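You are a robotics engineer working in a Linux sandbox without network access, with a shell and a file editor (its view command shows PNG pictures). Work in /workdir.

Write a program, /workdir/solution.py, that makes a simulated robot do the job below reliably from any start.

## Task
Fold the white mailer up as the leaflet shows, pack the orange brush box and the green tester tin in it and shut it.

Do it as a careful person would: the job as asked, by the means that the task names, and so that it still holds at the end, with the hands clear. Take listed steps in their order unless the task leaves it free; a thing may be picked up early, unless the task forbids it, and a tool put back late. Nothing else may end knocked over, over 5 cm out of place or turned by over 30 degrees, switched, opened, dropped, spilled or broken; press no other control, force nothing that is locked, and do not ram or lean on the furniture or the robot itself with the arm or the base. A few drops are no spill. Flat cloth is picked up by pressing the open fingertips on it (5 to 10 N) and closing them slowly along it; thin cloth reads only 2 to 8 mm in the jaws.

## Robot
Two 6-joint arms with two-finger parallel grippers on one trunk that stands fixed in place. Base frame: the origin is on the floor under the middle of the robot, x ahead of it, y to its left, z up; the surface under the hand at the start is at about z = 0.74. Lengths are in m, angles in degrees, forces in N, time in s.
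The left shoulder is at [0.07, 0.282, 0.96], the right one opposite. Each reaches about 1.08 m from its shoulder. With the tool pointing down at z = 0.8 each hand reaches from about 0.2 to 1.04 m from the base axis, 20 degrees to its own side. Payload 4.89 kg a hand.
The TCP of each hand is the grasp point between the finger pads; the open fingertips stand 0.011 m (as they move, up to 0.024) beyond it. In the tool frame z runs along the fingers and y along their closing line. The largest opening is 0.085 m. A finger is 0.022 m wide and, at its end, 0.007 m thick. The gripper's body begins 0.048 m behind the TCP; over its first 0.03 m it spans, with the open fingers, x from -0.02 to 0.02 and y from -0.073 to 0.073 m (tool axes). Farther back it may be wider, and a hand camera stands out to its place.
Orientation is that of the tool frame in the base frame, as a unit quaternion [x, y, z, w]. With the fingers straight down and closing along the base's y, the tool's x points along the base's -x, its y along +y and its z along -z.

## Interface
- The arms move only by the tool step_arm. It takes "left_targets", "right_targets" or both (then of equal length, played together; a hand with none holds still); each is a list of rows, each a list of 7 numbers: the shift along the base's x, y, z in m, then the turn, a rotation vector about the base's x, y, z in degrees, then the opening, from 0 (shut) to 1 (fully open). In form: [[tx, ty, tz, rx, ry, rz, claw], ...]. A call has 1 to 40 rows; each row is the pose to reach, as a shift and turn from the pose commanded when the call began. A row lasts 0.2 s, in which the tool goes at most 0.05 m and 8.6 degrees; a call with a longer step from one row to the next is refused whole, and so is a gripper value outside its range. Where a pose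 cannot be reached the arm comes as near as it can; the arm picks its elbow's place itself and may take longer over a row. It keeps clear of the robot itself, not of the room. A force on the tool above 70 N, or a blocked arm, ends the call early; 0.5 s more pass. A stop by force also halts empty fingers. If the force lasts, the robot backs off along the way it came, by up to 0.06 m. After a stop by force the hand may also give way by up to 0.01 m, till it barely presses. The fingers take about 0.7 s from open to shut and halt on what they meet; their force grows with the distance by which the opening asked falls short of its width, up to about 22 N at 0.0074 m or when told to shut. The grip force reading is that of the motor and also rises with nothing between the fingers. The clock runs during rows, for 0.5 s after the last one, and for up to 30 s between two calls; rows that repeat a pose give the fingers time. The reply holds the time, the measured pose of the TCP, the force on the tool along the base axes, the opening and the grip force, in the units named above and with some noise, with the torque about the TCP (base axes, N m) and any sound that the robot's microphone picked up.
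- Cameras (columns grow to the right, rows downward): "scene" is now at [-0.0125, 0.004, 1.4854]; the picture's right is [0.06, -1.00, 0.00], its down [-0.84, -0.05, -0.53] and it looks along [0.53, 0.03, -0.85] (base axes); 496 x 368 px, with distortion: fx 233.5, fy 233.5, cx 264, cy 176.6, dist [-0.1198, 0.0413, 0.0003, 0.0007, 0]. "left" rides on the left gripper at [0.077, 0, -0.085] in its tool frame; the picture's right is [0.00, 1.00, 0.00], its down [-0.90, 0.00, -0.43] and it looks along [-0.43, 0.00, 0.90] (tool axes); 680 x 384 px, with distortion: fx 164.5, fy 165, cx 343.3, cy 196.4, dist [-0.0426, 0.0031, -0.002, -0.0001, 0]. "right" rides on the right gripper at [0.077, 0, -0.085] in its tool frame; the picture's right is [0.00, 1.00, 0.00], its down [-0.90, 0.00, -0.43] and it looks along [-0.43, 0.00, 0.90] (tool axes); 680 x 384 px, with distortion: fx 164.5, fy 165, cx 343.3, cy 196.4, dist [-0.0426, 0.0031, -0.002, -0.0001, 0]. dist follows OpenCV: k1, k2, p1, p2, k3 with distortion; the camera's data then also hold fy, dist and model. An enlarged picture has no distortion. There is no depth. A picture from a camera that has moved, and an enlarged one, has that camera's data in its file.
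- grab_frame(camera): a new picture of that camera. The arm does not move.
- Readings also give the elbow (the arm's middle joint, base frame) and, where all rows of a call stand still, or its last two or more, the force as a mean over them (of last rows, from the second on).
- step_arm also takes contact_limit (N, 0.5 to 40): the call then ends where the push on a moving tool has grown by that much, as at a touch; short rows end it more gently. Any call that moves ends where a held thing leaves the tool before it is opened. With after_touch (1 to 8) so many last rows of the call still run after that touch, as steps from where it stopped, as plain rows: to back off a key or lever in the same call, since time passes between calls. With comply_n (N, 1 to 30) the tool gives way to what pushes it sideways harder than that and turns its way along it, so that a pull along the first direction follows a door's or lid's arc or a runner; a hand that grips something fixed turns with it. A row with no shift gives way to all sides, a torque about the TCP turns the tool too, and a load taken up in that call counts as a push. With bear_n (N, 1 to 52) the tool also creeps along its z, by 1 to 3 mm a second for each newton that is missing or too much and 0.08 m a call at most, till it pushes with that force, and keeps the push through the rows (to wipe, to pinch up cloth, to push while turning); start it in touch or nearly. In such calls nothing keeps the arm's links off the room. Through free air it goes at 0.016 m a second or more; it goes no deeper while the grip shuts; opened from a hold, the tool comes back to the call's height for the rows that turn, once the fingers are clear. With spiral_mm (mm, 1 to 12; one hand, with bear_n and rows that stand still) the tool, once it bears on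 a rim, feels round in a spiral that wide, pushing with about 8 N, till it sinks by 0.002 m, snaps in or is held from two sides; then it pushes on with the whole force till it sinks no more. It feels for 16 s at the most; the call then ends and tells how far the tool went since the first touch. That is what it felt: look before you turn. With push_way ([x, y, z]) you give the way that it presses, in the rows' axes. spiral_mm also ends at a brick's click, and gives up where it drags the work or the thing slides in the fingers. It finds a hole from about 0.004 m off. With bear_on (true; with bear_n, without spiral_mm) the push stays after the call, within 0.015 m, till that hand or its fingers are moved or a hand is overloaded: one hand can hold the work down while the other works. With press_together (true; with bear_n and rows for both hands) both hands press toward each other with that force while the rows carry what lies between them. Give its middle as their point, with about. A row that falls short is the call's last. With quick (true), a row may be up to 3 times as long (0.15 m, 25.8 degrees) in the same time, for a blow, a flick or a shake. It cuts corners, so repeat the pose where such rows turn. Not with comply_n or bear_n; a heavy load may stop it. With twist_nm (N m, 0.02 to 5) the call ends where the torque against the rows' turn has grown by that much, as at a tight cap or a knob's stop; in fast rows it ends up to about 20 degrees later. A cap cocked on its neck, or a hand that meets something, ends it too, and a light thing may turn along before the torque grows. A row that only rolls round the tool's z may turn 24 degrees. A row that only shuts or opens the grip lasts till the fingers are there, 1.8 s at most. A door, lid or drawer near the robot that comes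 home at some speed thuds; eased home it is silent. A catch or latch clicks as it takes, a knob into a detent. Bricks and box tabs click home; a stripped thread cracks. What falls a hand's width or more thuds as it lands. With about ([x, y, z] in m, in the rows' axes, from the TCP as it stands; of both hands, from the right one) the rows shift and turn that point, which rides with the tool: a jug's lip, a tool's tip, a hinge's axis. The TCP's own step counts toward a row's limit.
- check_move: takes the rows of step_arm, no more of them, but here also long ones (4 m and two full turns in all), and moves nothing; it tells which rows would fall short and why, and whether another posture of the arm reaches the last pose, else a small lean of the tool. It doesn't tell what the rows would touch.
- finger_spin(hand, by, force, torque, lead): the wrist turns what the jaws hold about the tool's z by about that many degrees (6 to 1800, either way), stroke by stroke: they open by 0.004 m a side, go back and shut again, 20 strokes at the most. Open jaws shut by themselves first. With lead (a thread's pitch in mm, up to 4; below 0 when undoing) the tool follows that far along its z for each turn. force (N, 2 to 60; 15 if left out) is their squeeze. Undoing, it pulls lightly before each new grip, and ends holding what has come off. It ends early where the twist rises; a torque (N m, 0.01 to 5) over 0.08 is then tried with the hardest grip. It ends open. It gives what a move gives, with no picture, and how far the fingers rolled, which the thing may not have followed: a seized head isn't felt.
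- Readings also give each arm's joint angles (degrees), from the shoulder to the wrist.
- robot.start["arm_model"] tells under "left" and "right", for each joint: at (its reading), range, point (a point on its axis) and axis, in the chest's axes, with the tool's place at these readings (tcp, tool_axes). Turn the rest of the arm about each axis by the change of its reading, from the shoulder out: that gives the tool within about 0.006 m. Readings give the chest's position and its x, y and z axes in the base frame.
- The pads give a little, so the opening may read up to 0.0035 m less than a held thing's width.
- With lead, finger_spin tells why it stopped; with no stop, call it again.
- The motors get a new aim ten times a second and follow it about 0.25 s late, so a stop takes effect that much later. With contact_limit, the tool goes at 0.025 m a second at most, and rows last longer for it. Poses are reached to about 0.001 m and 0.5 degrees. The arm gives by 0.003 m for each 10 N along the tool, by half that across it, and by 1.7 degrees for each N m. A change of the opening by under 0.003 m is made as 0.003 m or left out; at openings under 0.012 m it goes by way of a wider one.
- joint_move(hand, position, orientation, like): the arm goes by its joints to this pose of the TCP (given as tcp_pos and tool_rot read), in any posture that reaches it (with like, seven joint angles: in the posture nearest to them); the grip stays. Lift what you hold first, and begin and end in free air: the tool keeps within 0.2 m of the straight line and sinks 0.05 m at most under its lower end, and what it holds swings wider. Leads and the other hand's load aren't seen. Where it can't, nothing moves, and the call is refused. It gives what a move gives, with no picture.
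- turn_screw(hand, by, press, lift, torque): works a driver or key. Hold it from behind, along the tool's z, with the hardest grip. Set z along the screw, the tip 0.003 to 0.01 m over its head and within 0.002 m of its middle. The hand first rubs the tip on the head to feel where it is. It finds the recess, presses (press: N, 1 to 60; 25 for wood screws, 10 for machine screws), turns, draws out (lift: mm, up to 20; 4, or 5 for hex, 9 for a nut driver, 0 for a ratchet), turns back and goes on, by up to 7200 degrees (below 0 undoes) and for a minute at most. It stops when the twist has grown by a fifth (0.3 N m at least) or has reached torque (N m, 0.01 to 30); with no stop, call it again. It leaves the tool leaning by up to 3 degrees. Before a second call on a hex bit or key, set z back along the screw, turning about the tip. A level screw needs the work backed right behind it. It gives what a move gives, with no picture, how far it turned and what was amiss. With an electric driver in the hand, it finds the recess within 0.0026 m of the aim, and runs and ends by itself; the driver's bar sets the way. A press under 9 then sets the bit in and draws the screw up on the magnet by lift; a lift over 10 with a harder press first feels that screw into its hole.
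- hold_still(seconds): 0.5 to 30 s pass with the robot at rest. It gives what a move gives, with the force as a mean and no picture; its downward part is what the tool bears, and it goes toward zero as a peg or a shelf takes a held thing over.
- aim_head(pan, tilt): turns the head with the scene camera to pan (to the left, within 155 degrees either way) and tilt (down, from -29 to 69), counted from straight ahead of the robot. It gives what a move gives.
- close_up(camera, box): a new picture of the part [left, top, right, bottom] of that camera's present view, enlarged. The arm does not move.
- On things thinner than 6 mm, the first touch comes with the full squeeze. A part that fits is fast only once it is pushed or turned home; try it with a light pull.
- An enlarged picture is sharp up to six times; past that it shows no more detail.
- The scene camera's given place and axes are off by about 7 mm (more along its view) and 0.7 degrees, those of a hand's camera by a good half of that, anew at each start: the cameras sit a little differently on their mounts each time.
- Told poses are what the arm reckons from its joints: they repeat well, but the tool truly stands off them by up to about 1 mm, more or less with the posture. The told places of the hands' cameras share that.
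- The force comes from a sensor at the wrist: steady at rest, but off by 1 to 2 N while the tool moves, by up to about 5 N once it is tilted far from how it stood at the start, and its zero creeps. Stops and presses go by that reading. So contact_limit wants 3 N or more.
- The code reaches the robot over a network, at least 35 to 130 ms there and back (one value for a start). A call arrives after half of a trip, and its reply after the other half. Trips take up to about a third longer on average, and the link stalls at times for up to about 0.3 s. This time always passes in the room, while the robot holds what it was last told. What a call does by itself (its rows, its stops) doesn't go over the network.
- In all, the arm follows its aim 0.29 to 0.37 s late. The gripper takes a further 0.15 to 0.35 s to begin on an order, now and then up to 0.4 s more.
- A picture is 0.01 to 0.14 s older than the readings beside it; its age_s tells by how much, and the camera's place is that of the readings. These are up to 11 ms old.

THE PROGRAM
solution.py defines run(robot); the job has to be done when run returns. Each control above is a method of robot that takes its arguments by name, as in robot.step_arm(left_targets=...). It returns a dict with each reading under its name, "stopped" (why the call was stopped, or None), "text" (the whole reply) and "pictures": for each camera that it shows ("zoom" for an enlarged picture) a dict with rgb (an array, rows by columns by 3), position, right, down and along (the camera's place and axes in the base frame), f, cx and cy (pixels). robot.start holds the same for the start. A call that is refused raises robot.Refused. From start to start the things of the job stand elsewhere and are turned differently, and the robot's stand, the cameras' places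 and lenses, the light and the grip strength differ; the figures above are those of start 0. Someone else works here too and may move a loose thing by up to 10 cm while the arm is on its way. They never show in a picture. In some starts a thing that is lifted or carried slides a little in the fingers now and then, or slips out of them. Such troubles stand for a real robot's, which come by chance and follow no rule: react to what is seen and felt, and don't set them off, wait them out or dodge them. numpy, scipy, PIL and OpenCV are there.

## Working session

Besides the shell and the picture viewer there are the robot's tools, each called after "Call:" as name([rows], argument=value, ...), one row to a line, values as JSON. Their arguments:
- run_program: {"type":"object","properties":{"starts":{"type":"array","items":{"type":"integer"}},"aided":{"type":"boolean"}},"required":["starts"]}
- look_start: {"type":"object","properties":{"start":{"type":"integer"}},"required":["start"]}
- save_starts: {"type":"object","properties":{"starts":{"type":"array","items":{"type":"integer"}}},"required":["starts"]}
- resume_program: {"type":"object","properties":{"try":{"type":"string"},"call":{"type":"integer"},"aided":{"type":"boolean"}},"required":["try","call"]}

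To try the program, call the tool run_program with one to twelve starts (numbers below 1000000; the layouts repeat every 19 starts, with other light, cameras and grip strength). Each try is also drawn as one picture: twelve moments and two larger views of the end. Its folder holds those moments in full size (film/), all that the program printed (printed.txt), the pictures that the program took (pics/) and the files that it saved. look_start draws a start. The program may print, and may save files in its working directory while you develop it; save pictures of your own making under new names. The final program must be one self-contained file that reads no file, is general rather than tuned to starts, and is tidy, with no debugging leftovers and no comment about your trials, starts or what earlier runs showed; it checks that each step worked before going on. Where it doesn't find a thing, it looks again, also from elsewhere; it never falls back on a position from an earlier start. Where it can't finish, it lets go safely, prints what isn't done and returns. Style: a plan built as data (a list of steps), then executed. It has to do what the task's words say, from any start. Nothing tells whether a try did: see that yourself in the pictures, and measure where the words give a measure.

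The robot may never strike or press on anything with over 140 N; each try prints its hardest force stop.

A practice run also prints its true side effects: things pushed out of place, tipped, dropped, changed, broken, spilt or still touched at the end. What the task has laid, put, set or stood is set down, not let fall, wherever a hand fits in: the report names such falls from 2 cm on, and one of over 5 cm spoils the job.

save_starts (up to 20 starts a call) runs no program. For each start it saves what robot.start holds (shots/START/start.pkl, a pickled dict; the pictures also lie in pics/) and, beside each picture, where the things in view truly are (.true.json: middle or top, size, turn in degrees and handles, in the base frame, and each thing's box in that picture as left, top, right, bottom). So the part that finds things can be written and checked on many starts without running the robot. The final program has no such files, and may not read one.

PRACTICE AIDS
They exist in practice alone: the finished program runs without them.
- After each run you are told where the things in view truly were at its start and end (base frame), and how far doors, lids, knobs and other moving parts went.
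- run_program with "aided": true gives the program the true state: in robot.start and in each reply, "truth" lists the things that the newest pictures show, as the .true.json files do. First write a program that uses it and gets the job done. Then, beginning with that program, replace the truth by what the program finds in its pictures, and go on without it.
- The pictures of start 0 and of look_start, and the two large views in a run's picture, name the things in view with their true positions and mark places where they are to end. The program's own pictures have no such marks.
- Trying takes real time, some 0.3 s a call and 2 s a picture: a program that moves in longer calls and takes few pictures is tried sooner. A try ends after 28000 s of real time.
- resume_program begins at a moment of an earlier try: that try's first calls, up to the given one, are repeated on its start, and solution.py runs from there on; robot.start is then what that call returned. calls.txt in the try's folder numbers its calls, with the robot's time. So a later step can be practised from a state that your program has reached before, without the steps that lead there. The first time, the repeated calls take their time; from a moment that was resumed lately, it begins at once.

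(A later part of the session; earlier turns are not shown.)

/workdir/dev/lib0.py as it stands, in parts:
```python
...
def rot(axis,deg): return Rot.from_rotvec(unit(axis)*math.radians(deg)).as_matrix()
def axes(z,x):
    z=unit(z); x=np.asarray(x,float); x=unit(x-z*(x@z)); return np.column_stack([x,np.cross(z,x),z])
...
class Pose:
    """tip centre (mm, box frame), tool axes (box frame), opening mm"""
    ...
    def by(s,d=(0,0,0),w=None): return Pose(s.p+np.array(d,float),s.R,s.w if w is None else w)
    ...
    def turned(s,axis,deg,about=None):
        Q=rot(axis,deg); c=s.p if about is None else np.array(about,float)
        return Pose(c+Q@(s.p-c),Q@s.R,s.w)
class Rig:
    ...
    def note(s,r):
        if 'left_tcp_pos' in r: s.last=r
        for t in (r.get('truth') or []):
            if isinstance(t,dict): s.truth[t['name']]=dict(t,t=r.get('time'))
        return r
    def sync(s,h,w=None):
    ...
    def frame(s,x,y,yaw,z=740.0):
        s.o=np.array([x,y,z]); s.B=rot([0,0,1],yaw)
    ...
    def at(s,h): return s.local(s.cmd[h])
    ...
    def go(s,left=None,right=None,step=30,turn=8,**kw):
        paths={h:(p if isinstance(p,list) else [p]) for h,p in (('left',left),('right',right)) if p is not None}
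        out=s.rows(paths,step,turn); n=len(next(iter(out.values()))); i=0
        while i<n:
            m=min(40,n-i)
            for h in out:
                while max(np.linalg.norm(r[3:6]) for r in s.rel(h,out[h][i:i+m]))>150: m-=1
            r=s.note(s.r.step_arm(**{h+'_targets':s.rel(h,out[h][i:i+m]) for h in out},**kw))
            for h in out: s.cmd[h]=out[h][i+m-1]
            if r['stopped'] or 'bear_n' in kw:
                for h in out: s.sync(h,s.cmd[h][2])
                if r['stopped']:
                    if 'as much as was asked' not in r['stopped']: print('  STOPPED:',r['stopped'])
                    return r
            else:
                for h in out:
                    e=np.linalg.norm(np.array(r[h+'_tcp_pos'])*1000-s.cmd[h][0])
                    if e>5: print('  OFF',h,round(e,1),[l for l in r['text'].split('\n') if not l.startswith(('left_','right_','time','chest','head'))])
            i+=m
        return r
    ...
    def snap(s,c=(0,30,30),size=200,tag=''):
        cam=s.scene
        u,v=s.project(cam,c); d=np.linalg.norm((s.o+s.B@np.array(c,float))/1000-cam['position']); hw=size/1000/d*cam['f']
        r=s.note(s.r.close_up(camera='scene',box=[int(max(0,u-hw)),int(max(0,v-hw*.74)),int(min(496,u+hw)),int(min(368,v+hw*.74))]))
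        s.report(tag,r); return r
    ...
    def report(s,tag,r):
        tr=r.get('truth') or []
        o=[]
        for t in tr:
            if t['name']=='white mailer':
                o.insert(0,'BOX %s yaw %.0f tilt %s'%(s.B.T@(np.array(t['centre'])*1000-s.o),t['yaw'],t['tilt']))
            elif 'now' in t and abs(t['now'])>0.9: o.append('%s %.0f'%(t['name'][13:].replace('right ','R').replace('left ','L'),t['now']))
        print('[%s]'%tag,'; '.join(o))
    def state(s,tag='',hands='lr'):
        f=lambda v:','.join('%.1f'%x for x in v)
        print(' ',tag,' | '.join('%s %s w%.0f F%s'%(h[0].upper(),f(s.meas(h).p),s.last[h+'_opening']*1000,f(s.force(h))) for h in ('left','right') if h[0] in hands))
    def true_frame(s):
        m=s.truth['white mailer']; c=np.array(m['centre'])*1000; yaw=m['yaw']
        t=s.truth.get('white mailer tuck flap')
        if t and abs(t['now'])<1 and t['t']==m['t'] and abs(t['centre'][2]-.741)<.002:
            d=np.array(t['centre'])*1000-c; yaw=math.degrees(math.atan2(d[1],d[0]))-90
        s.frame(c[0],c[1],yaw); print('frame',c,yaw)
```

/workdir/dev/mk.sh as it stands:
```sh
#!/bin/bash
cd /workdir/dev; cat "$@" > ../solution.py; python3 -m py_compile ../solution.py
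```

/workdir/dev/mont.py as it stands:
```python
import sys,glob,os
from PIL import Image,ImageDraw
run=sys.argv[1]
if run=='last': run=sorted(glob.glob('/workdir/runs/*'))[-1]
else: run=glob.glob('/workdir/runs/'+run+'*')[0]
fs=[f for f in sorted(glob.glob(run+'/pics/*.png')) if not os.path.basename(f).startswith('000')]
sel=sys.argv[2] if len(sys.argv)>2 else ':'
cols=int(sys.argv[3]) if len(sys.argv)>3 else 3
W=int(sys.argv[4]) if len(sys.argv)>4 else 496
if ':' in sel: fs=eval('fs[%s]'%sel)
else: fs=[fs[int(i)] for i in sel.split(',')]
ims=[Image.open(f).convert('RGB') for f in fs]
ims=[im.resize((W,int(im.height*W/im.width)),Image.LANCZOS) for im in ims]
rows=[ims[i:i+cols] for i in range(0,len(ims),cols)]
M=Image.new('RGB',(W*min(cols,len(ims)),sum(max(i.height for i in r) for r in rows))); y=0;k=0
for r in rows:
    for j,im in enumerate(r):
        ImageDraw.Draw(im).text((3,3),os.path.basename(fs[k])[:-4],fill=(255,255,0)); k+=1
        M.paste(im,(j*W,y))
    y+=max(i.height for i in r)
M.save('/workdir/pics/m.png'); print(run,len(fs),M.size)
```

```bash
cd /workdir/dev; cat >> lib0.py <<'EOF'
def lean(az,tilt,roll=0):
    """tool whose body leans toward azimuth az by tilt; roll 0: closing line level, camera on the lean side"""
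    d=np.array([math.cos(math.radians(az)),math.sin(math.radians(az)),0]); t=math.radians(tilt)
    z=-(d*math.sin(t)+np.array([0,0,math.cos(t)])); x=d*math.cos(t)-np.array([0,0,math.sin(t)])
    return axes(z,x)@rot([0,0,1],roll)
def low(P):
    """height of tip centre above lowest tip corner"""
    return abs(P.R[2,0])*11+abs(P.R[2,1])*(P.w/2+7)
def hold(g,h,u,v,R,w,F,via=70):
    H=Pose([u,v,0],R,w); H=H.by([0,0,1.7+low(H)])
    a=g.at(h)
    g.go(**{h:[a.by([0,0,max(0,via-a.p[2])]),H.by([0,0,via]),H.by([0,0,3])]})
    g.go(**{h:[g.at(h)]*8},bear_n=F,bear_on=True,push_way=[0,0,-1])
def edge_lift(g,h,e,n,L,N,A,step=3,via=50,R=None,bend=1.0):
    """e: edge point (u,v); n: outward normal azimuth; L lever"""
    d=np.array([math.cos(math.radians(n)),math.sin(math.radians(n)),0])
    R=lean(n,0) if R is None else R
    P=Pose(np.array([e[0],e[1],0])+d*(11+3),R,0); a=g.at(h)
    g.go(**{h:[a.by([0,0,max(0,via-a.p[2])],0),P.by([0,0,via]),P.by([0,0,4])]})
    g.go(**{h:P.by([0,0,-4])},step=1,contact_limit=3); g.state('table',h[0])
    W=list(-g.B@d)
    g.go(**{h:[g.at(h).by([0,0,0.3])]*7},bear_n=N,push_way=W); g.state('edge',h[0])
    P=g.at(h)
    path=[P.by(-d*bend*(L-math.sqrt(L*L-z*z))+[0,0,z]) for z in np.arange(step,L*math.sin(math.radians(A))+step/2,step)]
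    g.go(**{h:path},bear_n=N,push_way=W); g.state('lifted',h[0])
EOF
cat > e8.py <<'EOF'
def run(robot):
    g=Rig(robot); g.true_frame()
    hold(g,'left',-15,10,lean(150,35),50,45)
    edge_lift(g,'right',(30,-106.7),-90,53,15,25,step=2)
    g.snap((0,-50,0),150,'front')
    g.go(right=g.at('right').by([0,-20,0])); g.snap((0,-50,0),150,'rest')
    edge_lift(g,'right',(195.5,0),0,110,6,30,step=3,via=80)
    g.snap((100,0,0),150,'side')
    g.go(right=g.at('right').by([25,0,0])); g.snap((100,0,0),150,'rest')
    hold(g,'left',-15,0,lean(180,35),50,45)
    edge_lift(g,'right',(20,260),90,206,5,30,step=4,via=100,R=lean(-90,0))
    g.snap((0,150,0),200,'back')
    g.go(right=g.at('right').by([0,25,0])); g.snap((0,150,0),200,'rest')
EOF
./mk.sh lib0.py e8.py
```

```text
(no output)
```

Call:
run_program(starts=[1], aided=true)

```text
start 1: the program ran to its end; ended at 54 s after 25 calls; force stops 1, the hardest at 70 N; side effects: mailer is still touched; picture: runs/013_start1/film.png
truly, at the start (base frame, m): white mailer middle [0.422, 0.033, 0.741], turned -86.0 degrees; orange brush box middle [0.543, -0.263, 0.748], turned -52.0 degrees; white mailer inside top [0.426, 0.033, 0.742], turned -86.0 degrees; green tester tin middle [0.65, 0.277, 0.748], turned -140.0 degrees; grey outer cup middle [0.575, -0.385, 0.772], turned -90.0 degrees; mailer leaflet middle [0.825, -0.032, 0.873], turned -102.0 degrees; light switch rocker middle [0.986, 0.5, 1.193], turned to 7.0 degrees (shut -7.0, open 7.0); white cup liner middle [0.485, -0.38, 0.769], turned -90.0 degrees; white mailer right lid wing middle [0.59, -0.054, 0.741], turned to 0.0 degrees (shut 90.0, open 0.0); black cup collar middle [0.625, -0.48, 0.748], turned 90.0 degrees;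 white mailer right back ear middle [0.508, -0.069, 0.741], turned to 0.0 degrees (shut 90.0, open 0.0); white mailer right inner wall middle [0.433, -0.138, 0.741], turned to 0.0 degrees (shut 90.0, open 0.0); white mailer right wall top middle [0.431, -0.109, 0.741], turned to 0.0 degrees (shut 90.0, open 0.0); white mailer tuck flap middle [0.658, 0.048, 0.741], turned to -0.0 degrees (shut 90.0, open 0.0); spray gun leaflet middle [0.794, -0.59, 0.873], turned -90.0 degrees; white mailer right outer wall middle [0.429, -0.08, 0.741], turned to -0.0 degrees (shut 90.0, open 0.0)
truly, at the end (base frame, m): white mailer middle [0.43, 0.039, 0.741], turned -86.0 degrees; orange brush box middle [0.543, -0.263, 0.748], turned -52.0 degrees; white mailer inside top [0.434, 0.039, 0.742], turned -86.0 degrees; green tester tin middle [0.65, 0.277, 0.748], turned -140.0 degrees; white mailer front wall middle [0.35, 0.033, 0.741], turned to 0.3 degrees (shut 90.0, open 0.0); white mailer back wall middle [0.51, 0.045, 0.741], turned to 0.0 degrees (shut 90.0, open 0.0); white mailer left outer wall middle [0.421, 0.152, 0.741], turned to 0.1 degrees (shut 90.0, open 0.0); white mailer left front ear middle [0.343, 0.14, 0.741], turned to 0.2 degrees (shut 90.0, open 0.0); white mailer left back ear middle [0.5, 0.151, 0.741], turned to 0.2 degrees (shut 90.0, open 0.0); white mailer left wall top middle [0.419, 0.181, 0.741], turned to -0.0 degrees (shut 90.0, open 0.0); white mailer tuck flap middle [0.665, 0.056, 0.741], turned to -0.0 degrees (shut 90.0, open 0.0); white mailer right outer wall middle [0.438, -0.074, 0.741], turned to 0.6 degrees (shut 90.0, open 0.0); white mailer right front ear middle [0.359, -0.073, 0.741], turned to 0.6 degrees (shut 90.0, open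 0.0); white mailer lid middle [0.589, 0.051, 0.741], turned to -0.0 degrees (shut 90.0, open 0.0); white mailer left inner wall middle [0.417, 0.21, 0.741], turned to -0.0 degrees (shut 90.0, open 0.0); white mailer right back ear middle [0.516, -0.062, 0.741], turned to 0.0 degrees (shut 90.0, open 0.0)
truly, parts that move: light switch rocker turns from -7 (shut) to 7 (open) degrees: 7 at the start, 7 to 7 on the way, 7 at the end; white mailer right lid wing turns from 90 (shut) to 0 (open) degrees: 0 at the start, 0 to 0 on the way, 0 at the end; white mailer right back ear turns from 90 (shut) to 0 (open) degrees: 0 at the start, 0 to 0 on the way, 0 at the end; white mailer right inner wall turns from 90 (shut) to 0 (open) degrees: 0 at the start, -0.1 to 0.8 on the way, 0.8 at the end; white mailer right wall top turns from 90 (shut) to 0 (open) degrees: 0 at the start, -0.1 to 0.9 on the way, 0.9 at the end; white mailer tuck flap turns from 90 (shut) to 0 (open) degrees: -0 at the start, -0 to -0 on the way, -0 at the end; white mailer right outer wall turns from 90 (shut) to 0 (open) degrees: -0 at the start, -0 to 0.6 on the way, 0.6 at the end; white mailer back wall turns from 90 (shut) to 0 (open) degrees: -0 at the start, -0 to 0.1 on the way, 0 at the end
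frame [422.  33. 741.] -86.3632111188031
  table R 30.0,-120.4,-0.3 w0 F0.4,-0.0,0.2
  STOPPED: stopped in row 4 (left hand): the force on the tool passed its limit at 70 N (the readings are from after the stop); the commanded pose is now the measured one
  edge R 30.2,-115.7,0.2 w0 F0.4,-0.0,0.3
  lifted R 29.6,-66.8,21.8 w0 F0.3,-0.1,-0.2
[front] BOX [0.4 6.  1. ] yaw -85 tilt 0
[rest] BOX [0.4 6.  1. ] yaw -85 tilt 0
  table R 209.7,-1.6,-0.3 w0 F0.0,0.4,0.1
  edge R 204.5,-1.6,0.1 w0 F1.1,0.1,-0.1
  lifted R 169.9,-1.9,53.4 w0 F0.5,0.6,-0.7
[side] BOX [-5.5  7.4  1. ] yaw -86 tilt 0
[rest] BOX [-5.5  7.4  1. ] yaw -86 tilt 0
  table R 20.0,274.1,1.6 w0 F0.5,1.7,1.5
  edge R 19.8,267.9,2.1 w0 F0.8,0.9,-0.8
  lifted R 20.4,215.4,105.8 w0 F0.5,0.8,-0.5
[back] BOX [-5.5  8.4  1. ] yaw -86 tilt 0
[rest] BOX [-5.5  8.4  1. ] yaw -86 tilt 0
```

```bash
cd /workdir/dev; python3 - <<'EOF'
s=open('lib0.py').read()
s=s.replace("""    g.go(**{h:[g.at(h).by([0,0,0.3])]*7},bear_n=N,push_way=W); g.state('edge',h[0])
""","""    g.go(**{h:[g.at(h).by([0,0,0.3])]*7},bear_n=4,push_way=W); g.state('edge',h[0])
    if N>5: g.go(**{h:[g.at(h)]*7},bear_n=N,push_way=W); g.state('edge')
""")
open('lib0.py','w').write(s)
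EOF
cat > e8.py <<'EOF'
def run(robot):
    g=Rig(robot); g.true_frame()
    hold(g,'left',-15,10,lean(150,35),50,35)
    edge_lift(g,'right',(30,-106.7),-90,53,11,25,step=2)
    g.snap((0,-50,0),150,'front')
    g.go(right=g.at('right').by([0,-20,0])); g.snap((0,-50,0),150,'rest'); g.true_frame()
    edge_lift(g,'right',(195.5,0),0,110,6,30,step=3,via=80)
    g.snap((100,0,0),150,'side')
    g.go(right=g.at('right').by([25,0,0])); g.snap((100,0,0),150,'rest'); g.true_frame()
    hold(g,'left',-15,0,lean(180,35),50,35)
    edge_lift(g,'right',(20,260),90,206,5,30,step=4,via=100,R=lean(-90,0))
    g.snap((0,150,0),200,'back')
    g.go(right=g.at('right').by([0,25,0])); g.snap((0,150,0),200,'rest')
EOF
./mk.sh lib0.py e8.py
```

```text
(no output)
```

Call:
run_program(starts=[1], aided=true)

```text
start 1: the program ran to its end; ended at 57 s after 27 calls; force stops 0; side effects: mailer is still touched; picture: runs/014_start1/film.png
truly, at the start (base frame, m): white mailer middle [0.422, 0.033, 0.741], turned -86.0 degrees; orange brush box middle [0.543, -0.263, 0.748], turned -52.0 degrees; white mailer inside top [0.426, 0.033, 0.742], turned -86.0 degrees; green tester tin middle [0.65, 0.277, 0.748], turned -140.0 degrees; grey outer cup middle [0.575, -0.385, 0.772], turned -90.0 degrees; mailer leaflet middle [0.825, -0.032, 0.873], turned -102.0 degrees; light switch rocker middle [0.986, 0.5, 1.193], turned to 7.0 degrees (shut -7.0, open 7.0); white cup liner middle [0.485, -0.38, 0.769], turned -90.0 degrees; white mailer right lid wing middle [0.59, -0.054, 0.741], turned to 0.0 degrees (shut 90.0, open 0.0); black cup collar middle [0.625, -0.48, 0.748], turned 90.0 degrees; white mailer right back ear middle [0.508, -0.069, 0.741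], turned to 0.0 degrees (shut 90.0, open 0.0); white mailer right inner wall middle [0.433, -0.138, 0.741], turned to 0.0 degrees (shut 90.0, open 0.0); white mailer right wall top middle [0.431, -0.109, 0.741], turned to 0.0 degrees (shut 90.0, open 0.0); white mailer tuck flap middle [0.658, 0.048, 0.741], turned to -0.0 degrees (shut 90.0, open 0.0); spray gun leaflet middle [0.794, -0.59, 0.873], turned -90.0 degrees; white mailer right outer wall middle [0.429, -0.08, 0.741], turned to -0.0 degrees (shut 90.0, open 0.0)
truly, at the end (base frame, m): white mailer middle [0.425, 0.033, 0.741], turned -86.0 degrees; orange brush box middle [0.543, -0.263, 0.748], turned -52.0 degrees; white mailer inside top [0.429, 0.033, 0.742], turned -86.0 degrees; green tester tin middle [0.65, 0.277, 0.748], turned -140.0 degrees; white mailer back wall middle [0.505, 0.039, 0.741], turned to 0.5 degrees (shut 90.0, open 0.0); white mailer left outer wall middle [0.416, 0.146, 0.741], turned to 0.6 degrees (shut 90.0, open 0.0); white mailer front wall middle [0.345, 0.027, 0.743], turned to 5.2 degrees (shut 90.0, open 0.0); white mailer left back ear middle [0.496, 0.145, 0.741], turned to 0.2 degrees (shut 90.0, open 0.0); white mailer left wall top middle [0.414, 0.175, 0.742], turned to -0.0 degrees (shut 90.0, open 0.0); white mailer left front ear middle [0.338, 0.134, 0.743], turned to 0.0 degrees (shut 90.0, open 0.0); white mailer tuck flap middle [0.66, 0.051, 0.741], turned to 0.9 degrees (shut 90.0, open 0.0); white mailer right outer wall middle [0.433, -0.079, 0.741], turned to 0.4 degrees (shut 90.0, open 0.0); white mailer left inner wall middle [0.412, 0.204, 0.742], turned to -0.0 degrees (shut 90.0, open 0.0); white mailer right back ear middle [0.511, -0.067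, 0.741], turned to 0.1 degrees (shut 90.0, open 0.0); white mailer lid middle [0.584, 0.045, 0.741], turned to -0.8 degrees (shut 90.0, open 0.0); mailer leaflet middle [0.825, -0.032, 0.873], turned -102.0 degrees
truly, parts that move: light switch rocker turns from -7 (shut) to 7 (open) degrees: 7 at the start, 7 to 7 on the way, 7 at the end; white mailer right lid wing turns from 90 (shut) to 0 (open) degrees: 0 at the start, 0 to 0 on the way, -0 at the end; white mailer right back ear turns from 90 (shut) to 0 (open) degrees: 0 at the start, 0 to 0.1 on the way, 0.1 at the end; white mailer right inner wall turns from 90 (shut) to 0 (open) degrees: 0 at the start, 0 to 0.2 on the way, 0.2 at the end; white mailer right wall top turns from 90 (shut) to 0 (open) degrees: 0 at the start, 0 to 0 on the way, 0 at the end; white mailer tuck flap turns from 90 (shut) to 0 (open) degrees: -0 at the start, -0 to 0.9 on the way, 0.9 at the end; white mailer right outer wall turns from 90 (shut) to 0 (open) degrees: -0 at the start, -0 to 0.4 on the way, 0.4 at the end; white mailer back wall turns from 90 (shut) to 0 (open) degrees: -0 at the start, -0 to 0.5 on the way, 0.5 at the end
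frame [422.  33. 741.] -86.3632111188031
  table R 30.0,-121.8,-0.5 w0 F0.3,0.4,0.0
  edge R 29.5,-118.1,-0.4 w0 F0.0,-4.0,0.1
  edge L -14.7,11.3,7.4 w52 F-3.3,-3.1,35.9 | R 30.2,-117.3,-0.2 w0 F1.8,-9.7,1.7
  lifted R 30.4,-111.1,21.3 w0 F0.5,-7.3,0.7
[front] BOX [0.1 2.  1. ] yaw -86 tilt 0; front wall 23
[rest] BOX [0.1 2.  1. ] yaw -86 tilt 0; front wall 5
frame [424.  33. 741.] -86.0
  table R 208.8,2.6,-0.2 w0 F0.3,0.2,0.3
  edge R 207.7,2.4,-0.0 w0 F3.0,-0.9,-0.3
  edge L -15.2,10.1,7.2 w52 F-3.8,-1.3,36.1 | R 207.6,2.4,-0.0 w0 F6.6,-2.0,0.0
  lifted R 186.8,2.2,54.1 w0 F0.5,0.6,-0.7
[side] BOX [0.1 1.  1. ] yaw -86 tilt 0; front wall 5
[rest] BOX [0.1 1.  1. ] yaw -86 tilt 0; front wall 5
frame [425.  33. 741.] -86.0
  STOPPED: stopped in row 4 (left hand): the held thing left the tool; the commanded pose is now the measured one
  table R 19.8,274.2,-0.4 w0 F0.6,0.5,-0.4
  edge R 19.7,271.7,0.3 w0 F0.9,3.5,-0.7
  lifted R 19.5,235.5,103.9 w0 F0.2,1.0,-0.5
[back] BOX [0. 0. 1.] yaw -86 tilt 0; front wall 5
[rest] BOX [0. 0. 1.] yaw -86 tilt 0; front wall 5
```

```bash
cd /workdir/dev; python3 - <<'EOF'
s=open('lib0.py').read()
s=s.replace("""    g.go(**{h:[a.by([0,0,max(0,via-a.p[2])]),H.by([0,0,via]),H.by([0,0,3])]})
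""","""    g.go(**{h:a.by([0,0,6])}); a=g.at(h)
    g.go(**{h:[a.by([0,0,max(0,via-a.p[2])]),H.by([0,0,via]),H.by([0,0,3])]})
""")
s=s.replace("""    g.go(**{h:path},bear_n=N,push_way=W); g.state('lifted',h[0])
""","""    if chunks is None: g.go(**{h:path},bear_n=N,push_way=W); g.state('lifted',h[0]); return
    prev=P
    for a,b in zip(chunks[:-1],chunks[1:]):
        off=g.at(h).p-prev.p; off[2]=0
        g.go(**{h:[q.by(off) for q in path[a:b]]},bear_n=N,push_way=W); g.state('lifted',h[0]); prev=path[b-1]
        g.snap((e[0]/2,e[1]/2,0),200,'')
""").replace("R=None,bend=1.0","R=None,bend=1.0,chunks=None")
open('lib0.py','w').write(s)
EOF
cat > e8.py <<'EOF'
def run(robot):
    g=Rig(robot); g.true_frame()
    edge_lift(g,'right',(195.5,0),0,110,6,30,step=2,via=80,chunks=[0,1,3,6,10,15])
    g.go(right=g.at('right').by([25,0,0])); g.snap((100,0,0),150,'rest'); g.true_frame()
    edge_lift(g,'right',(195.5,0),0,110,11,30,step=2,via=80,chunks=[0,1,3,6,10,15])
    g.go(right=g.at('right').by([25,0,0])); g.snap((100,0,0),150,'rest'); g.true_frame()
EOF
./mk.sh lib0.py e8.py; sed -n 8,13p ../runs/014_start1/calls.txt
```

```text
8 20.9 s close_up
9 21.8 s step_arm
10 21.9 s close_up
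11 26.6 s step_arm
12 28.7 s step_arm
13 30.8 s step_arm
```

Call:
resume_program(try="014_start1", call=10, aided=true)

```text
start 1: the program ran to its end; ended at 57 s after 33 calls; force stops 0; side effects: mailer is still touched; picture: runs/015_start1/film.png
truly, at the start (base frame, m): white mailer middle [0.422, 0.033, 0.741], turned -86.0 degrees; orange brush box middle [0.543, -0.263, 0.748], turned -52.0 degrees; white mailer inside top [0.426, 0.033, 0.742], turned -86.0 degrees; green tester tin middle [0.65, 0.277, 0.748], turned -140.0 degrees; grey outer cup middle [0.575, -0.385, 0.772], turned -90.0 degrees; mailer leaflet middle [0.825, -0.032, 0.873], turned -102.0 degrees; light switch rocker middle [0.986, 0.5, 1.193], turned to 7.0 degrees (shut -7.0, open 7.0); white cup liner middle [0.485, -0.38, 0.769], turned -90.0 degrees; white mailer right lid wing middle [0.59, -0.054, 0.741], turned to 0.0 degrees (shut 90.0, open 0.0); black cup collar middle [0.625, -0.48, 0.748], turned 90.0 degrees; white mailer right back ear middle [0.508, -0.069, 0.741], turned to 0.0 degrees (shut 90.0, open 0.0); white mailer right inner wall middle [0.433, -0.138, 0.741], turned to 0.0 degrees (shut 90.0, open 0.0); white mailer right wall top middle [0.431, -0.109, 0.741], turned to 0.0 degrees (shut 90.0, open 0.0); white mailer tuck flap middle [0.658, 0.048, 0.741], turned to -0.0 degrees (shut 90.0, open 0.0); spray gun leaflet middle [0.794, -0.59, 0.873], turned -90.0 degrees; white mailer right outer wall middle [0.429, -0.08, 0.741], turned to -0.0 degrees (shut 90.0, open 0.0)
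truly, at the end (base frame, m): white mailer middle [0.425, 0.034, 0.741], turned -86.0 degrees; orange brush box middle [0.543, -0.263, 0.748], turned -52.0 degrees; white mailer inside top [0.429, 0.034, 0.742], turned -86.0 degrees; green tester tin middle [0.65, 0.277, 0.748], turned -140.0 degrees; white mailer right inner wall middle [0.437, -0.137, 0.743], turned to 4.4 degrees (shut 90.0, open 0.0); white mailer back wall middle [0.505, 0.039, 0.741], turned to 0.1 degrees (shut 90.0, open 0.0); white mailer left outer wall middle [0.416, 0.146, 0.741], turned to 0.6 degrees (shut 90.0, open 0.0); white mailer right wall top middle [0.435, -0.108, 0.741], turned to -0.1 degrees (shut 90.0, open 0.0); white mailer front wall middle [0.345, 0.028, 0.743], turned to 5.2 degrees (shut 90.0, open 0.0); white mailer left back ear middle [0.496, 0.146, 0.741], turned to 0.2 degrees (shut 90.0, open 0.0); white mailer left wall top middle [0.414, 0.175, 0.742], turned to -0.0 degrees (shut 90.0, open 0.0); white mailer right outer wall middle [0.433, -0.079, 0.741], turned to 0.0 degrees (shut 90.0, open 0.0); white mailer left front ear middle [0.338, 0.134, 0.743], turned to 0.0 degrees (shut 90.0, open 0.0); white mailer lid middle [0.584, 0.045, 0.741], turned to -0.1 degrees (shut 90.0, open 0.0); white mailer left inner wall middle [0.412, 0.204, 0.742], turned to -0.0 degrees (shut 90.0, open 0.0); white mailer right back ear middle [0.511, -0.067, 0.741], turned to 0.1 degrees (shut 90.0, open 0.0)
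truly, parts that move: light switch rocker turns from -7 (shut) to 7 (open) degrees: 7 at the start, 7 to 7 on the way, 7 at the end; white mailer right lid wing turns from 90 (shut) to 0 (open) degrees: 0 at the start, 0 to 0 on the way, 0 at the end; white mailer right back ear turns from 90 (shut) to 0 (open) degrees: 0 at the start, 0 to 0.1 on the way, 0.1 at the end; white mailer right inner wall turns from 90 (shut) to 0 (open) degrees: 0 at the start, 0 to 19.1 on the way, 4.4 at the end; white mailer right wall top turns from 90 (shut) to 0 (open) degrees: 0 at the start, -0.1 to 14.9 on the way, -0.1 at the end; white mailer tuck flap turns from 90 (shut) to 0 (open) degrees: -0 at the start, -0 to -0 on the way, -0 at the end; white mailer right outer wall turns from 90 (shut) to 0 (open) degrees: -0 at the start, -0 to 5.2 on the way, 0 at the end; white mailer back wall turns from 90 (shut) to 0 (open) degrees: -0 at the start, -0 to 0.1 on the way, 0.1 at the end
frame [424.  33. 741.] -86.0
  table R 209.7,-0.0,-0.3 w0 F0.0,0.3,0.4
  edge R 207.9,-0.2,0.1 w0 F4.2,0.7,-0.1
  edge L -15.0,10.2,7.2 w52 F-3.4,-1.4,36.5 | R 207.8,-0.1,-0.3 w0 F3.8,-0.8,-0.4
  lifted R 208.1,-0.2,1.9 w0 F6.2,0.5,-0.6
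[] BOX [0.1 1.  1. ] yaw -86 tilt 0; Router wall 1; front wall 5
  lifted R 207.7,-0.2,5.5 w0 F6.2,0.1,0.4
[] BOX [0.1 1.  1. ] yaw -86 tilt 0; Rinner wall 1; Rwall top 1; Router wall 2; front wall 5
  lifted R 207.1,-0.2,11.4 w0 F3.5,1.1,-0.2
[] BOX [0.1 1.  1. ] yaw -86 tilt 0; Rinner wall 4; Rwall top 4; Router wall 2; front wall 5
  lifted R 205.1,-0.3,19.9 w0 F4.2,1.1,-0.1
[] BOX [0.1 1.  1. ] yaw -86 tilt 0; Rinner wall 8; Rwall top 8; front wall 5; Router wall 2
  lifted R 202.1,0.0,29.7 w0 F3.5,-0.3,0.0
[] BOX [0.1 1.  1. ] yaw -86 tilt 0; Rinner wall 10; Rwall top 10; front wall 5; Router wall 5
[rest] BOX [0.1 1.  1. ] yaw -86 tilt 0; front wall 5
frame [425.  33. 741.] -86.0
  table R 208.9,-0.7,-0.5 w0 F0.3,0.8,-0.1
  edge R 207.8,0.1,-0.5 w0 F3.3,1.3,-0.1
  edge L -15.2,9.4,7.3 w52 F-4.4,-1.9,36.1 | R 207.7,0.2,-0.4 w0 F12.7,0.9,-0.4
  lifted R 207.6,-0.1,1.9 w0 F10.2,1.0,-0.4
[] BOX [0. 0. 1.] yaw -86 tilt 0; Rinner wall 1; Rwall top 1; front wall 5
  lifted R 207.1,0.1,5.7 w0 F9.3,0.7,0.5
[] BOX [0. 0. 1.] yaw -86 tilt 0; Rinner wall 4; Rwall top 3; front wall 5
  lifted R 206.0,-0.1,11.3 w0 F9.5,0.7,1.1
[] BOX [0. 0. 1.] yaw -86 tilt 0; Rinner wall 7; Rwall top 6; front wall 5
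  lifted R 203.6,-0.0,19.8 w0 F6.8,1.3,1.1
[] BOX [-1.   0.1  1. ] yaw -86 tilt 0; Rinner wall 11; Rwall top 11; front wall 5
  lifted R 198.6,-0.1,30.0 w0 F3.8,0.7,0.4
[] BOX [-1.   0.1  1. ] yaw -86 tilt 0; Rinner wall 19; Rwall top 15; front wall 5
[rest] BOX [-1.   0.1  1. ] yaw -86 tilt 0; Rinner wall 4; front wall 5
frame [425.  34. 741.] -86.0
```

```bash
cd /workdir/dev; python3 - <<'EOF'
s=open('lib0.py').read()
a=s.index("    def true_frame(s):"); b=s.index("def lean(")
s=s[:a]+'''    def true_frame(s,quiet=True):
        m=s.truth['white mailer']; A=[[0,0]]; Bp=[m['centre'][:2]]
        ref={'front wall':(0,-53.5),'back wall':(0,53.5),'left outer wall':(-85.8,0),'right outer wall':(85.8,0)}
        ang=lambda n:(lambda t:t['now'] if t and t['t']==m['t'] else None)(s.truth.get('white mailer '+n))
        for n,k in (('left',-1),('right',1)):
            for w,kk in (('front',-1),('back',1)):
                a=ang(w+' wall')
                if a is not None: ref['%s %s ear'%(n,w)]=(k*83.4,kk*(53.5+27.5*math.cos(math.radians(a))))
            a=ang(n+' outer wall')
            if a is not None: ref[n+' wall top']=(k*(85.8+54*math.cos(math.radians(a))),0)
        for n,p in ref.items():
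            t=s.truth.get('white mailer '+n)
            if t and t['t']==m['t']: A.append(p); Bp.append(t['pivot'][:2])
        A=np.array(A,float); Bp=np.array(Bp)*1000; a=A-A.mean(0); b=Bp-Bp.mean(0)
        yaw=m['yaw'] if len(A)<4 else math.degrees(math.atan2((a[:,0]*b[:,1]-a[:,1]*b[:,0]).sum(),(a*b).sum()))
        c=Bp.mean(0)-rot([0,0,1],yaw)[:2,:2]@A.mean(0)
        s.frame(c[0],c[1],yaw)
        if not quiet: print('frame',c,round(yaw,1))
'''+s[b:]
s=s.replace("""                    if 'as much as was asked' not in r['stopped']: print('  STOPPED:',r['stopped'])
""","""                    if 'as much as was asked' not in r['stopped']: print('  STOPPED:',r['stopped'][:110])
""")
s=s.replace("""        if 'left_tcp_pos' in r: s.last=r
""","""        if 'left_tcp_pos' in r: s.last=r
        for k in r:
            if 'sound' in k or 'heard' in k: print('  SOUND',k,r[k])
""")
s=s.replace("""o.insert(0,'BOX %s yaw %.0f tilt %s'%(s.B.T@(np.array(t['centre'])*1000-s.o),t['yaw'],t['tilt']))""","""o.insert(0,'BOX %s yaw %.0f tilt %s'%(','.join('%.0f'%x for x in s.B.T@(np.array(t['centre'])*1000-s.o)),t['yaw'],t['tilt']))""")
s=s.replace(""".replace('left ','L'),t['now']))""",""".replace('left ','L').replace(' wall','').replace('lid wing','wing'),t['now']))""")
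s=s.replace("elif 'now' in t and abs(t['now'])>0.9:","elif 'now' in t and abs(t['now'])>1.4 and 'mailer' in t['name']:")
s+='''
OTHER={'left':'right','right':'left'}
SIDE={'left':-1,'right':1}
def mir(P,k):
    """pose for side k (+1 right as given, -1 mirrored); camera side is mirrored too"""
    if k>0: return P
    M=np.diag([-1.,1,1]); return Pose(M@P.p,M@P.R@np.diag([1.,-1,1]),P.w)
def tool(tu=0,tv=0,cam=-90):
    """tool leaning toward +u by tu, then toward +v by tv; camera azimuth cam"""
    return rot([1,0,0],-tv)@rot([0,1,0],tu)@lean(cam,0)
def clear(g,h,z=120):
    a=g.at(h)
    if a.p[2]<z:
        r=g.go(**{h:a.by([0,0,z-a.p[2]])})
        if r['stopped']: a=g.at(h); g.go(**{h:a.by([0,0,z-a.p[2]])})
def front_wall(g):
    hold(g,'left',-5,28,lean(120,35),50,35)
    U=25
    edge_lift(g,'right',(U,-106.7),-90,53,11,30,step=2)
    g.snap((0,-30,0),150,'lift1')
    P=g.at('right'); W=list(g.B@[0,1,0])
    g.go(right=[P.by([0,-14,0]),Pose([U,-124,12],P.R),Pose([U,-121,1.5],P.R)],step=8)
    g.go(right=[g.at('right')]*7,bear_n=4,push_way=W); P=g.at('right')
    g.go(right=[P.by([0,53*(math.cos(.2)-math.cos(t)),53*(math.sin(t)-math.sin(.2))]) for t in np.radians(np.arange(14,47,2.5))],bear_n=5,push_way=W); g.state('lift2','r')
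    P=g.at('right')
    g.go(right=[Pose([U,-60,28],P.R),Pose([U,-34,28],P.R),Pose([U,-28,24.5],P.R)],step=4); g.state('over','r')
    g.snap((0,-30,0),150,'over')
    g.go(right=[Pose([U,-34,30],P.R),Pose([U,-85,45],P.R)],step=10)
    clear(g,'right'); clear(g,'left',15)
    g.snap((0,-30,0),150,'rest'); g.true_frame()
def wall_grip(h,ang=90,u=35,w=0,tu=25):
    P=Pose([u,-53.5,22],tool(tu,0,0),w).turned([1,0,0],90-ang,[0,-53.5,0.8])
    return mir(P,SIDE[h])
def grip_front(g,h):
    P=wall_grip(h,82,w=30)
    clear(g,h,110); g.go(**{h:[P.by([0,0,90]),P]},step=20)
    g.go(**{h:[P.by(w=0)]*4}); g.state('grip',h[0])
WEDGE=tool(50,0,-90)
def back_wall(g):
    g.go(right=Pose([165,172,120],WEDGE))
    grip_front(g,'left'); P=g.at('left')
    g.snap((0,30,0),250,'gripped')
    Q=P.turned([0,1,0],-10,[-197,0,0])
    g.go(left=Q,step=4,turn=2); g.snap((0,60,0),250,'rolled')
    print([ (n,t['centre']) for n,t in g.truth.items() if 'wing' in n or 'right inner' in n])
    g.go(right=[Pose([150,172,30],WEDGE),Pose([140,172,8.5],WEDGE),Pose([100,172,8.5],WEDGE)],step=10); g.state('under')
    g.go(left=P,step=4,turn=2); g.snap((0,60,0),250,'down')
    def at(a):
        t=math.radians(a); r=118; n=np.array([-math.sin(t),math.cos(t)]); off=12+2*math.cos(t)
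        return Pose([100,53.5+r*math.cos(t)-n[0]*off,r*math.sin(t)-n[1]*off],WEDGE)
    for A in ((15,30),(45,60),(75,90,100)):
        g.go(right=[at(a) for a in A],step=8); g.state('a','r'); g.snap((0,60,60),250,'%d'%A[-1])
    g.go(right=[at(a) for a in (80,60,40)],step=15); g.snap((0,60,60),250,'rest')
    g.go(left=[g.at('left').by(w=30)]*4); clear(g,'left',90)
    g.snap((0,60,60),250,'let go'); g.true_frame()
    hold(g,'left',-170,0,lean(180,30),60,15,via=90)
    for A in ((60,80,100,120),(135,),(145,),(150,)):
        g.go(right=[at(a) for a in A],step=8); g.state('a','r'); g.snap((0,0,60),250,'%d'%A[-1])
    g.go(right=[at(a) for a in (135,120,100,80,65)],step=15); g.go(right=g.at('right').by([50,0,0])); g.snap((0,60,60),250,'rest')
'''
open('lib0.py','w').write(s)
EOF
cat > e9.py <<'EOF'
def run(robot):
    g=Rig(robot); g.true_frame()
    front_wall(g); back_wall(g)
EOF
./mk.sh lib0.py e9.py
```

```text
(no output)
```

Call:
run_program(starts=[1], aided=true)

```text
start 1: the program ran to its end; ended at 96 s after 54 calls; force stops 0; side effects: mailer left inner is still touched; picture: runs/016_start1/film.png
truly, at the start (base frame, m): white mailer middle [0.422, 0.033, 0.741], turned -86.0 degrees; orange brush box middle [0.543, -0.263, 0.748], turned -52.0 degrees; white mailer inside top [0.426, 0.033, 0.742], turned -86.0 degrees; green tester tin middle [0.65, 0.277, 0.748], turned -140.0 degrees; grey outer cup middle [0.575, -0.385, 0.772], turned -90.0 degrees; mailer leaflet middle [0.825, -0.032, 0.873], turned -102.0 degrees; light switch rocker middle [0.986, 0.5, 1.193], turned to 7.0 degrees (shut -7.0, open 7.0); white cup liner middle [0.485, -0.38, 0.769], turned -90.0 degrees; white mailer right lid wing middle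 [0.59, -0.054, 0.741], turned to 0.0 degrees (shut 90.0, open 0.0); black cup collar middle [0.625, -0.48, 0.748], turned 90.0 degrees; white mailer right back ear middle [0.508, -0.069, 0.741], turned to 0.0 degrees (shut 90.0, open 0.0); white mailer right inner wall middle [0.433, -0.138, 0.741], turned to 0.0 degrees (shut 90.0, open 0.0); white mailer right wall top middle [0.431, -0.109, 0.741], turned to 0.0 degrees (shut 90.0, open 0.0); white mailer tuck flap middle [0.658, 0.048, 0.741], turned to -0.0 degrees (shut 90.0, open 0.0); spray gun leaflet middle [0.794, -0.59, 0.873], turned -90.0 degrees; white mailer right outer wall middle [0.429, -0.08, 0.741], turned to -0.0 degrees (shut 90.0, open 0.0)
truly, at the end (base frame, m): white mailer middle [0.422, 0.053, 0.741], turned -82.0 degrees; orange brush box middle [0.543, -0.263, 0.748], turned -52.0 degrees; white mailer inside top [0.426, 0.053, 0.742], turned -82.0 degrees; green tester tin middle [0.65, 0.277, 0.748], turned -140.0 degrees; white mailer left inner wall middle [0.398, 0.222, 0.741], turned to 0.2 degrees (shut 90.0, open 0.0); white mailer left wall top middle [0.402, 0.194, 0.741], turned to -0.1 degrees (shut 90.0, open 0.0); white mailer left outer wall middle [0.406, 0.165, 0.741], turned to -0.1 degrees (shut 90.0, open 0.0); white mailer left front ear middle [0.346, 0.15, 0.765], turned to -1.4 degrees (shut 90.0, open 0.0); white mailer left back ear middle [0.485, 0.169, 0.742], turned to 1.3 degrees (shut 90.0, open 0.0); white mailer right back ear middle [0.515, -0.042, 0.741], turned to 0.9 degrees (shut 90.0, open 0.0); white mailer right lid wing middle [0.595, -0.021, 0.744], turned to 9.8 degrees (shut 90.0, open 0.0); white mailer right inner wall middle [0.446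, -0.117, 0.741], turned to -0.4 degrees (shut 90.0, open 0.0); white mailer right wall top middle [0.442, -0.088, 0.742], turned to -0.6 degrees (shut 90.0, open 0.0); white mailer right outer wall middle [0.437, -0.059, 0.741], turned to 0.6 degrees (shut 90.0, open 0.0); white mailer left lid wing middle [0.568, 0.172, 0.741], turned to 1.1 degrees (shut 90.0, open 0.0); white mailer front wall middle [0.361, 0.044, 0.766], turned to 72.9 degrees (shut 90.0, open 0.0)
truly, parts that move: light switch rocker turns from -7 (shut) to 7 (open) degrees: 7 at the start, 7 to 7 on the way, 7 at the end; white mailer right lid wing turns from 90 (shut) to 0 (open) degrees: 0 at the start, 0 to 23.5 on the way, 9.8 at the end; white mailer right back ear turns from 90 (shut) to 0 (open) degrees: 0 at the start, 0 to 1.3 on the way, 0.9 at the end; white mailer right inner wall turns from 90 (shut) to 0 (open) degrees: 0 at the start, -0.4 to 0 on the way, -0.4 at the end; white mailer right wall top turns from 90 (shut) to 0 (open) degrees: 0 at the start, -0.6 to 0 on the way, -0.6 at the end; white mailer tuck flap turns from 90 (shut) to 0 (open) degrees: -0 at the start, -0 to -0 on the way, -0 at the end; white mailer right outer wall turns from 90 (shut) to 0 (open) degrees: -0 at the start, -0.1 to 1.3 on the way, 0.6 at the end; white mailer back wall turns from 90 (shut) to 0 (open) degrees: -0 at the start, -0.1 to 6.3 on the way, -0 at the end
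  table R 24.9,-121.5,-0.2 w0 F0.3,0.5,0.1
  edge R 24.9,-117.5,-0.3 w0 F0.0,-3.9,0.2
  edge L -4.5,29.2,7.6 w52 F-2.1,-4.1,35.0 | R 25.2,-116.8,-0.3 w0 F1.4,-9.8,1.8
  lifted R 25.4,-109.6,25.5 w0 F1.5,-7.9,1.2
[lift1] BOX -0,2,1 yaw -86 tilt 0; front 29
  lift2 R 24.7,-103.9,29.5 w0 F-0.4,-2.0,-1.0
  over R 24.8,-29.0,25.6 w0 F-0.1,-5.8,3.2
[over] BOX -0,2,1 yaw -86 tilt 0; front 144; Rfront ear -11; Lfront ear -11
  OFF left 7.6 ["left joints allow a turn about the tool's z of: [40.0, -310.0]"]
[rest] BOX -0,2,1 yaw -86 tilt 0; front 73
  STOPPED: stopped in row 3 (left hand): the held thing left the tool; the commanded pose is now the measured one
  grip L -34.6,-56.5,22.2 w2 F-1.1,1.0,1.5
[gripped] BOX -0,-0,1 yaw -86 tilt 0; front 82
[rolled] BOX -3,-0,32 yaw -86 tilt 11; front 79; Louter 2; Lwall top 2; Linner 2
[('white mailer right lid wing', [0.591, -0.05, 0.781]), ('white mailer right inner wall', [0.435, -0.132, 0.803]), ('white mailer left lid wing', [0.579, 0.141, 0.741])]
  under L -40.8,-56.6,49.4 w2 F-2.0,0.7,1.4 | R 99.7,172.9,8.9 w0 F1.8,-1.3,-2.2
[down] BOX -2,-0,10 yaw -86 tilt 10; Rwing 5; front 92
  a R 100.0,163.3,47.6 w0 F2.6,-2.1,-3.1
[30] BOX -1,-2,19 yaw -86 tilt 19; Rwing 7; front 101; back 2
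  a R 100.5,124.6,95.9 w0 F2.9,-0.3,-2.4
[60] BOX -1,-7,28 yaw -86 tilt 30; Rwing 24; front 112; lid 2; back 3
  OFF right 7.6 ["right joints allow a turn about the tool's z of: [170.0, -170.0]"]
  a R 102.3,49.2,124.2 w0 F9.2,9.3,10.4
[100] BOX -1,-22,41 yaw -87 tilt 49; Rwing 16; front 131; back 6; lid -4
[rest] BOX -1,-4,21 yaw -86 tilt 22; Rwing 18; front 104; Lfront ear -2; back 2
[let go] BOX -20,-1,2 yaw -82 tilt 1; front 74; Rwing 10
  a R 99.8,5.1,108.1 w0 F1.6,-1.4,-2.1
[120] BOX -0,0,1 yaw -82 tilt 0; front 73
  a R 100.1,-21.6,91.0 w0 F1.6,-1.7,-1.3
[135] BOX -0,0,1 yaw -82 tilt 0; front 73
  a R 99.5,-37.0,76.3 w0 F1.6,-1.8,-2.3
[145] BOX -0,0,1 yaw -82 tilt 0; front 73
  a R 100.0,-42.9,68.2 w0 F1.6,-1.7,-1.8
[150] BOX -0,0,1 yaw -82 tilt 0; front 73
[rest] BOX -0,0,1 yaw -82 tilt 0; Rwing 10; front 73
```

```bash
cd /workdir; python3 dev/mont.py last : 4 400
```

```text
/workdir/runs/016_start1 16 (1600, 1188)
```

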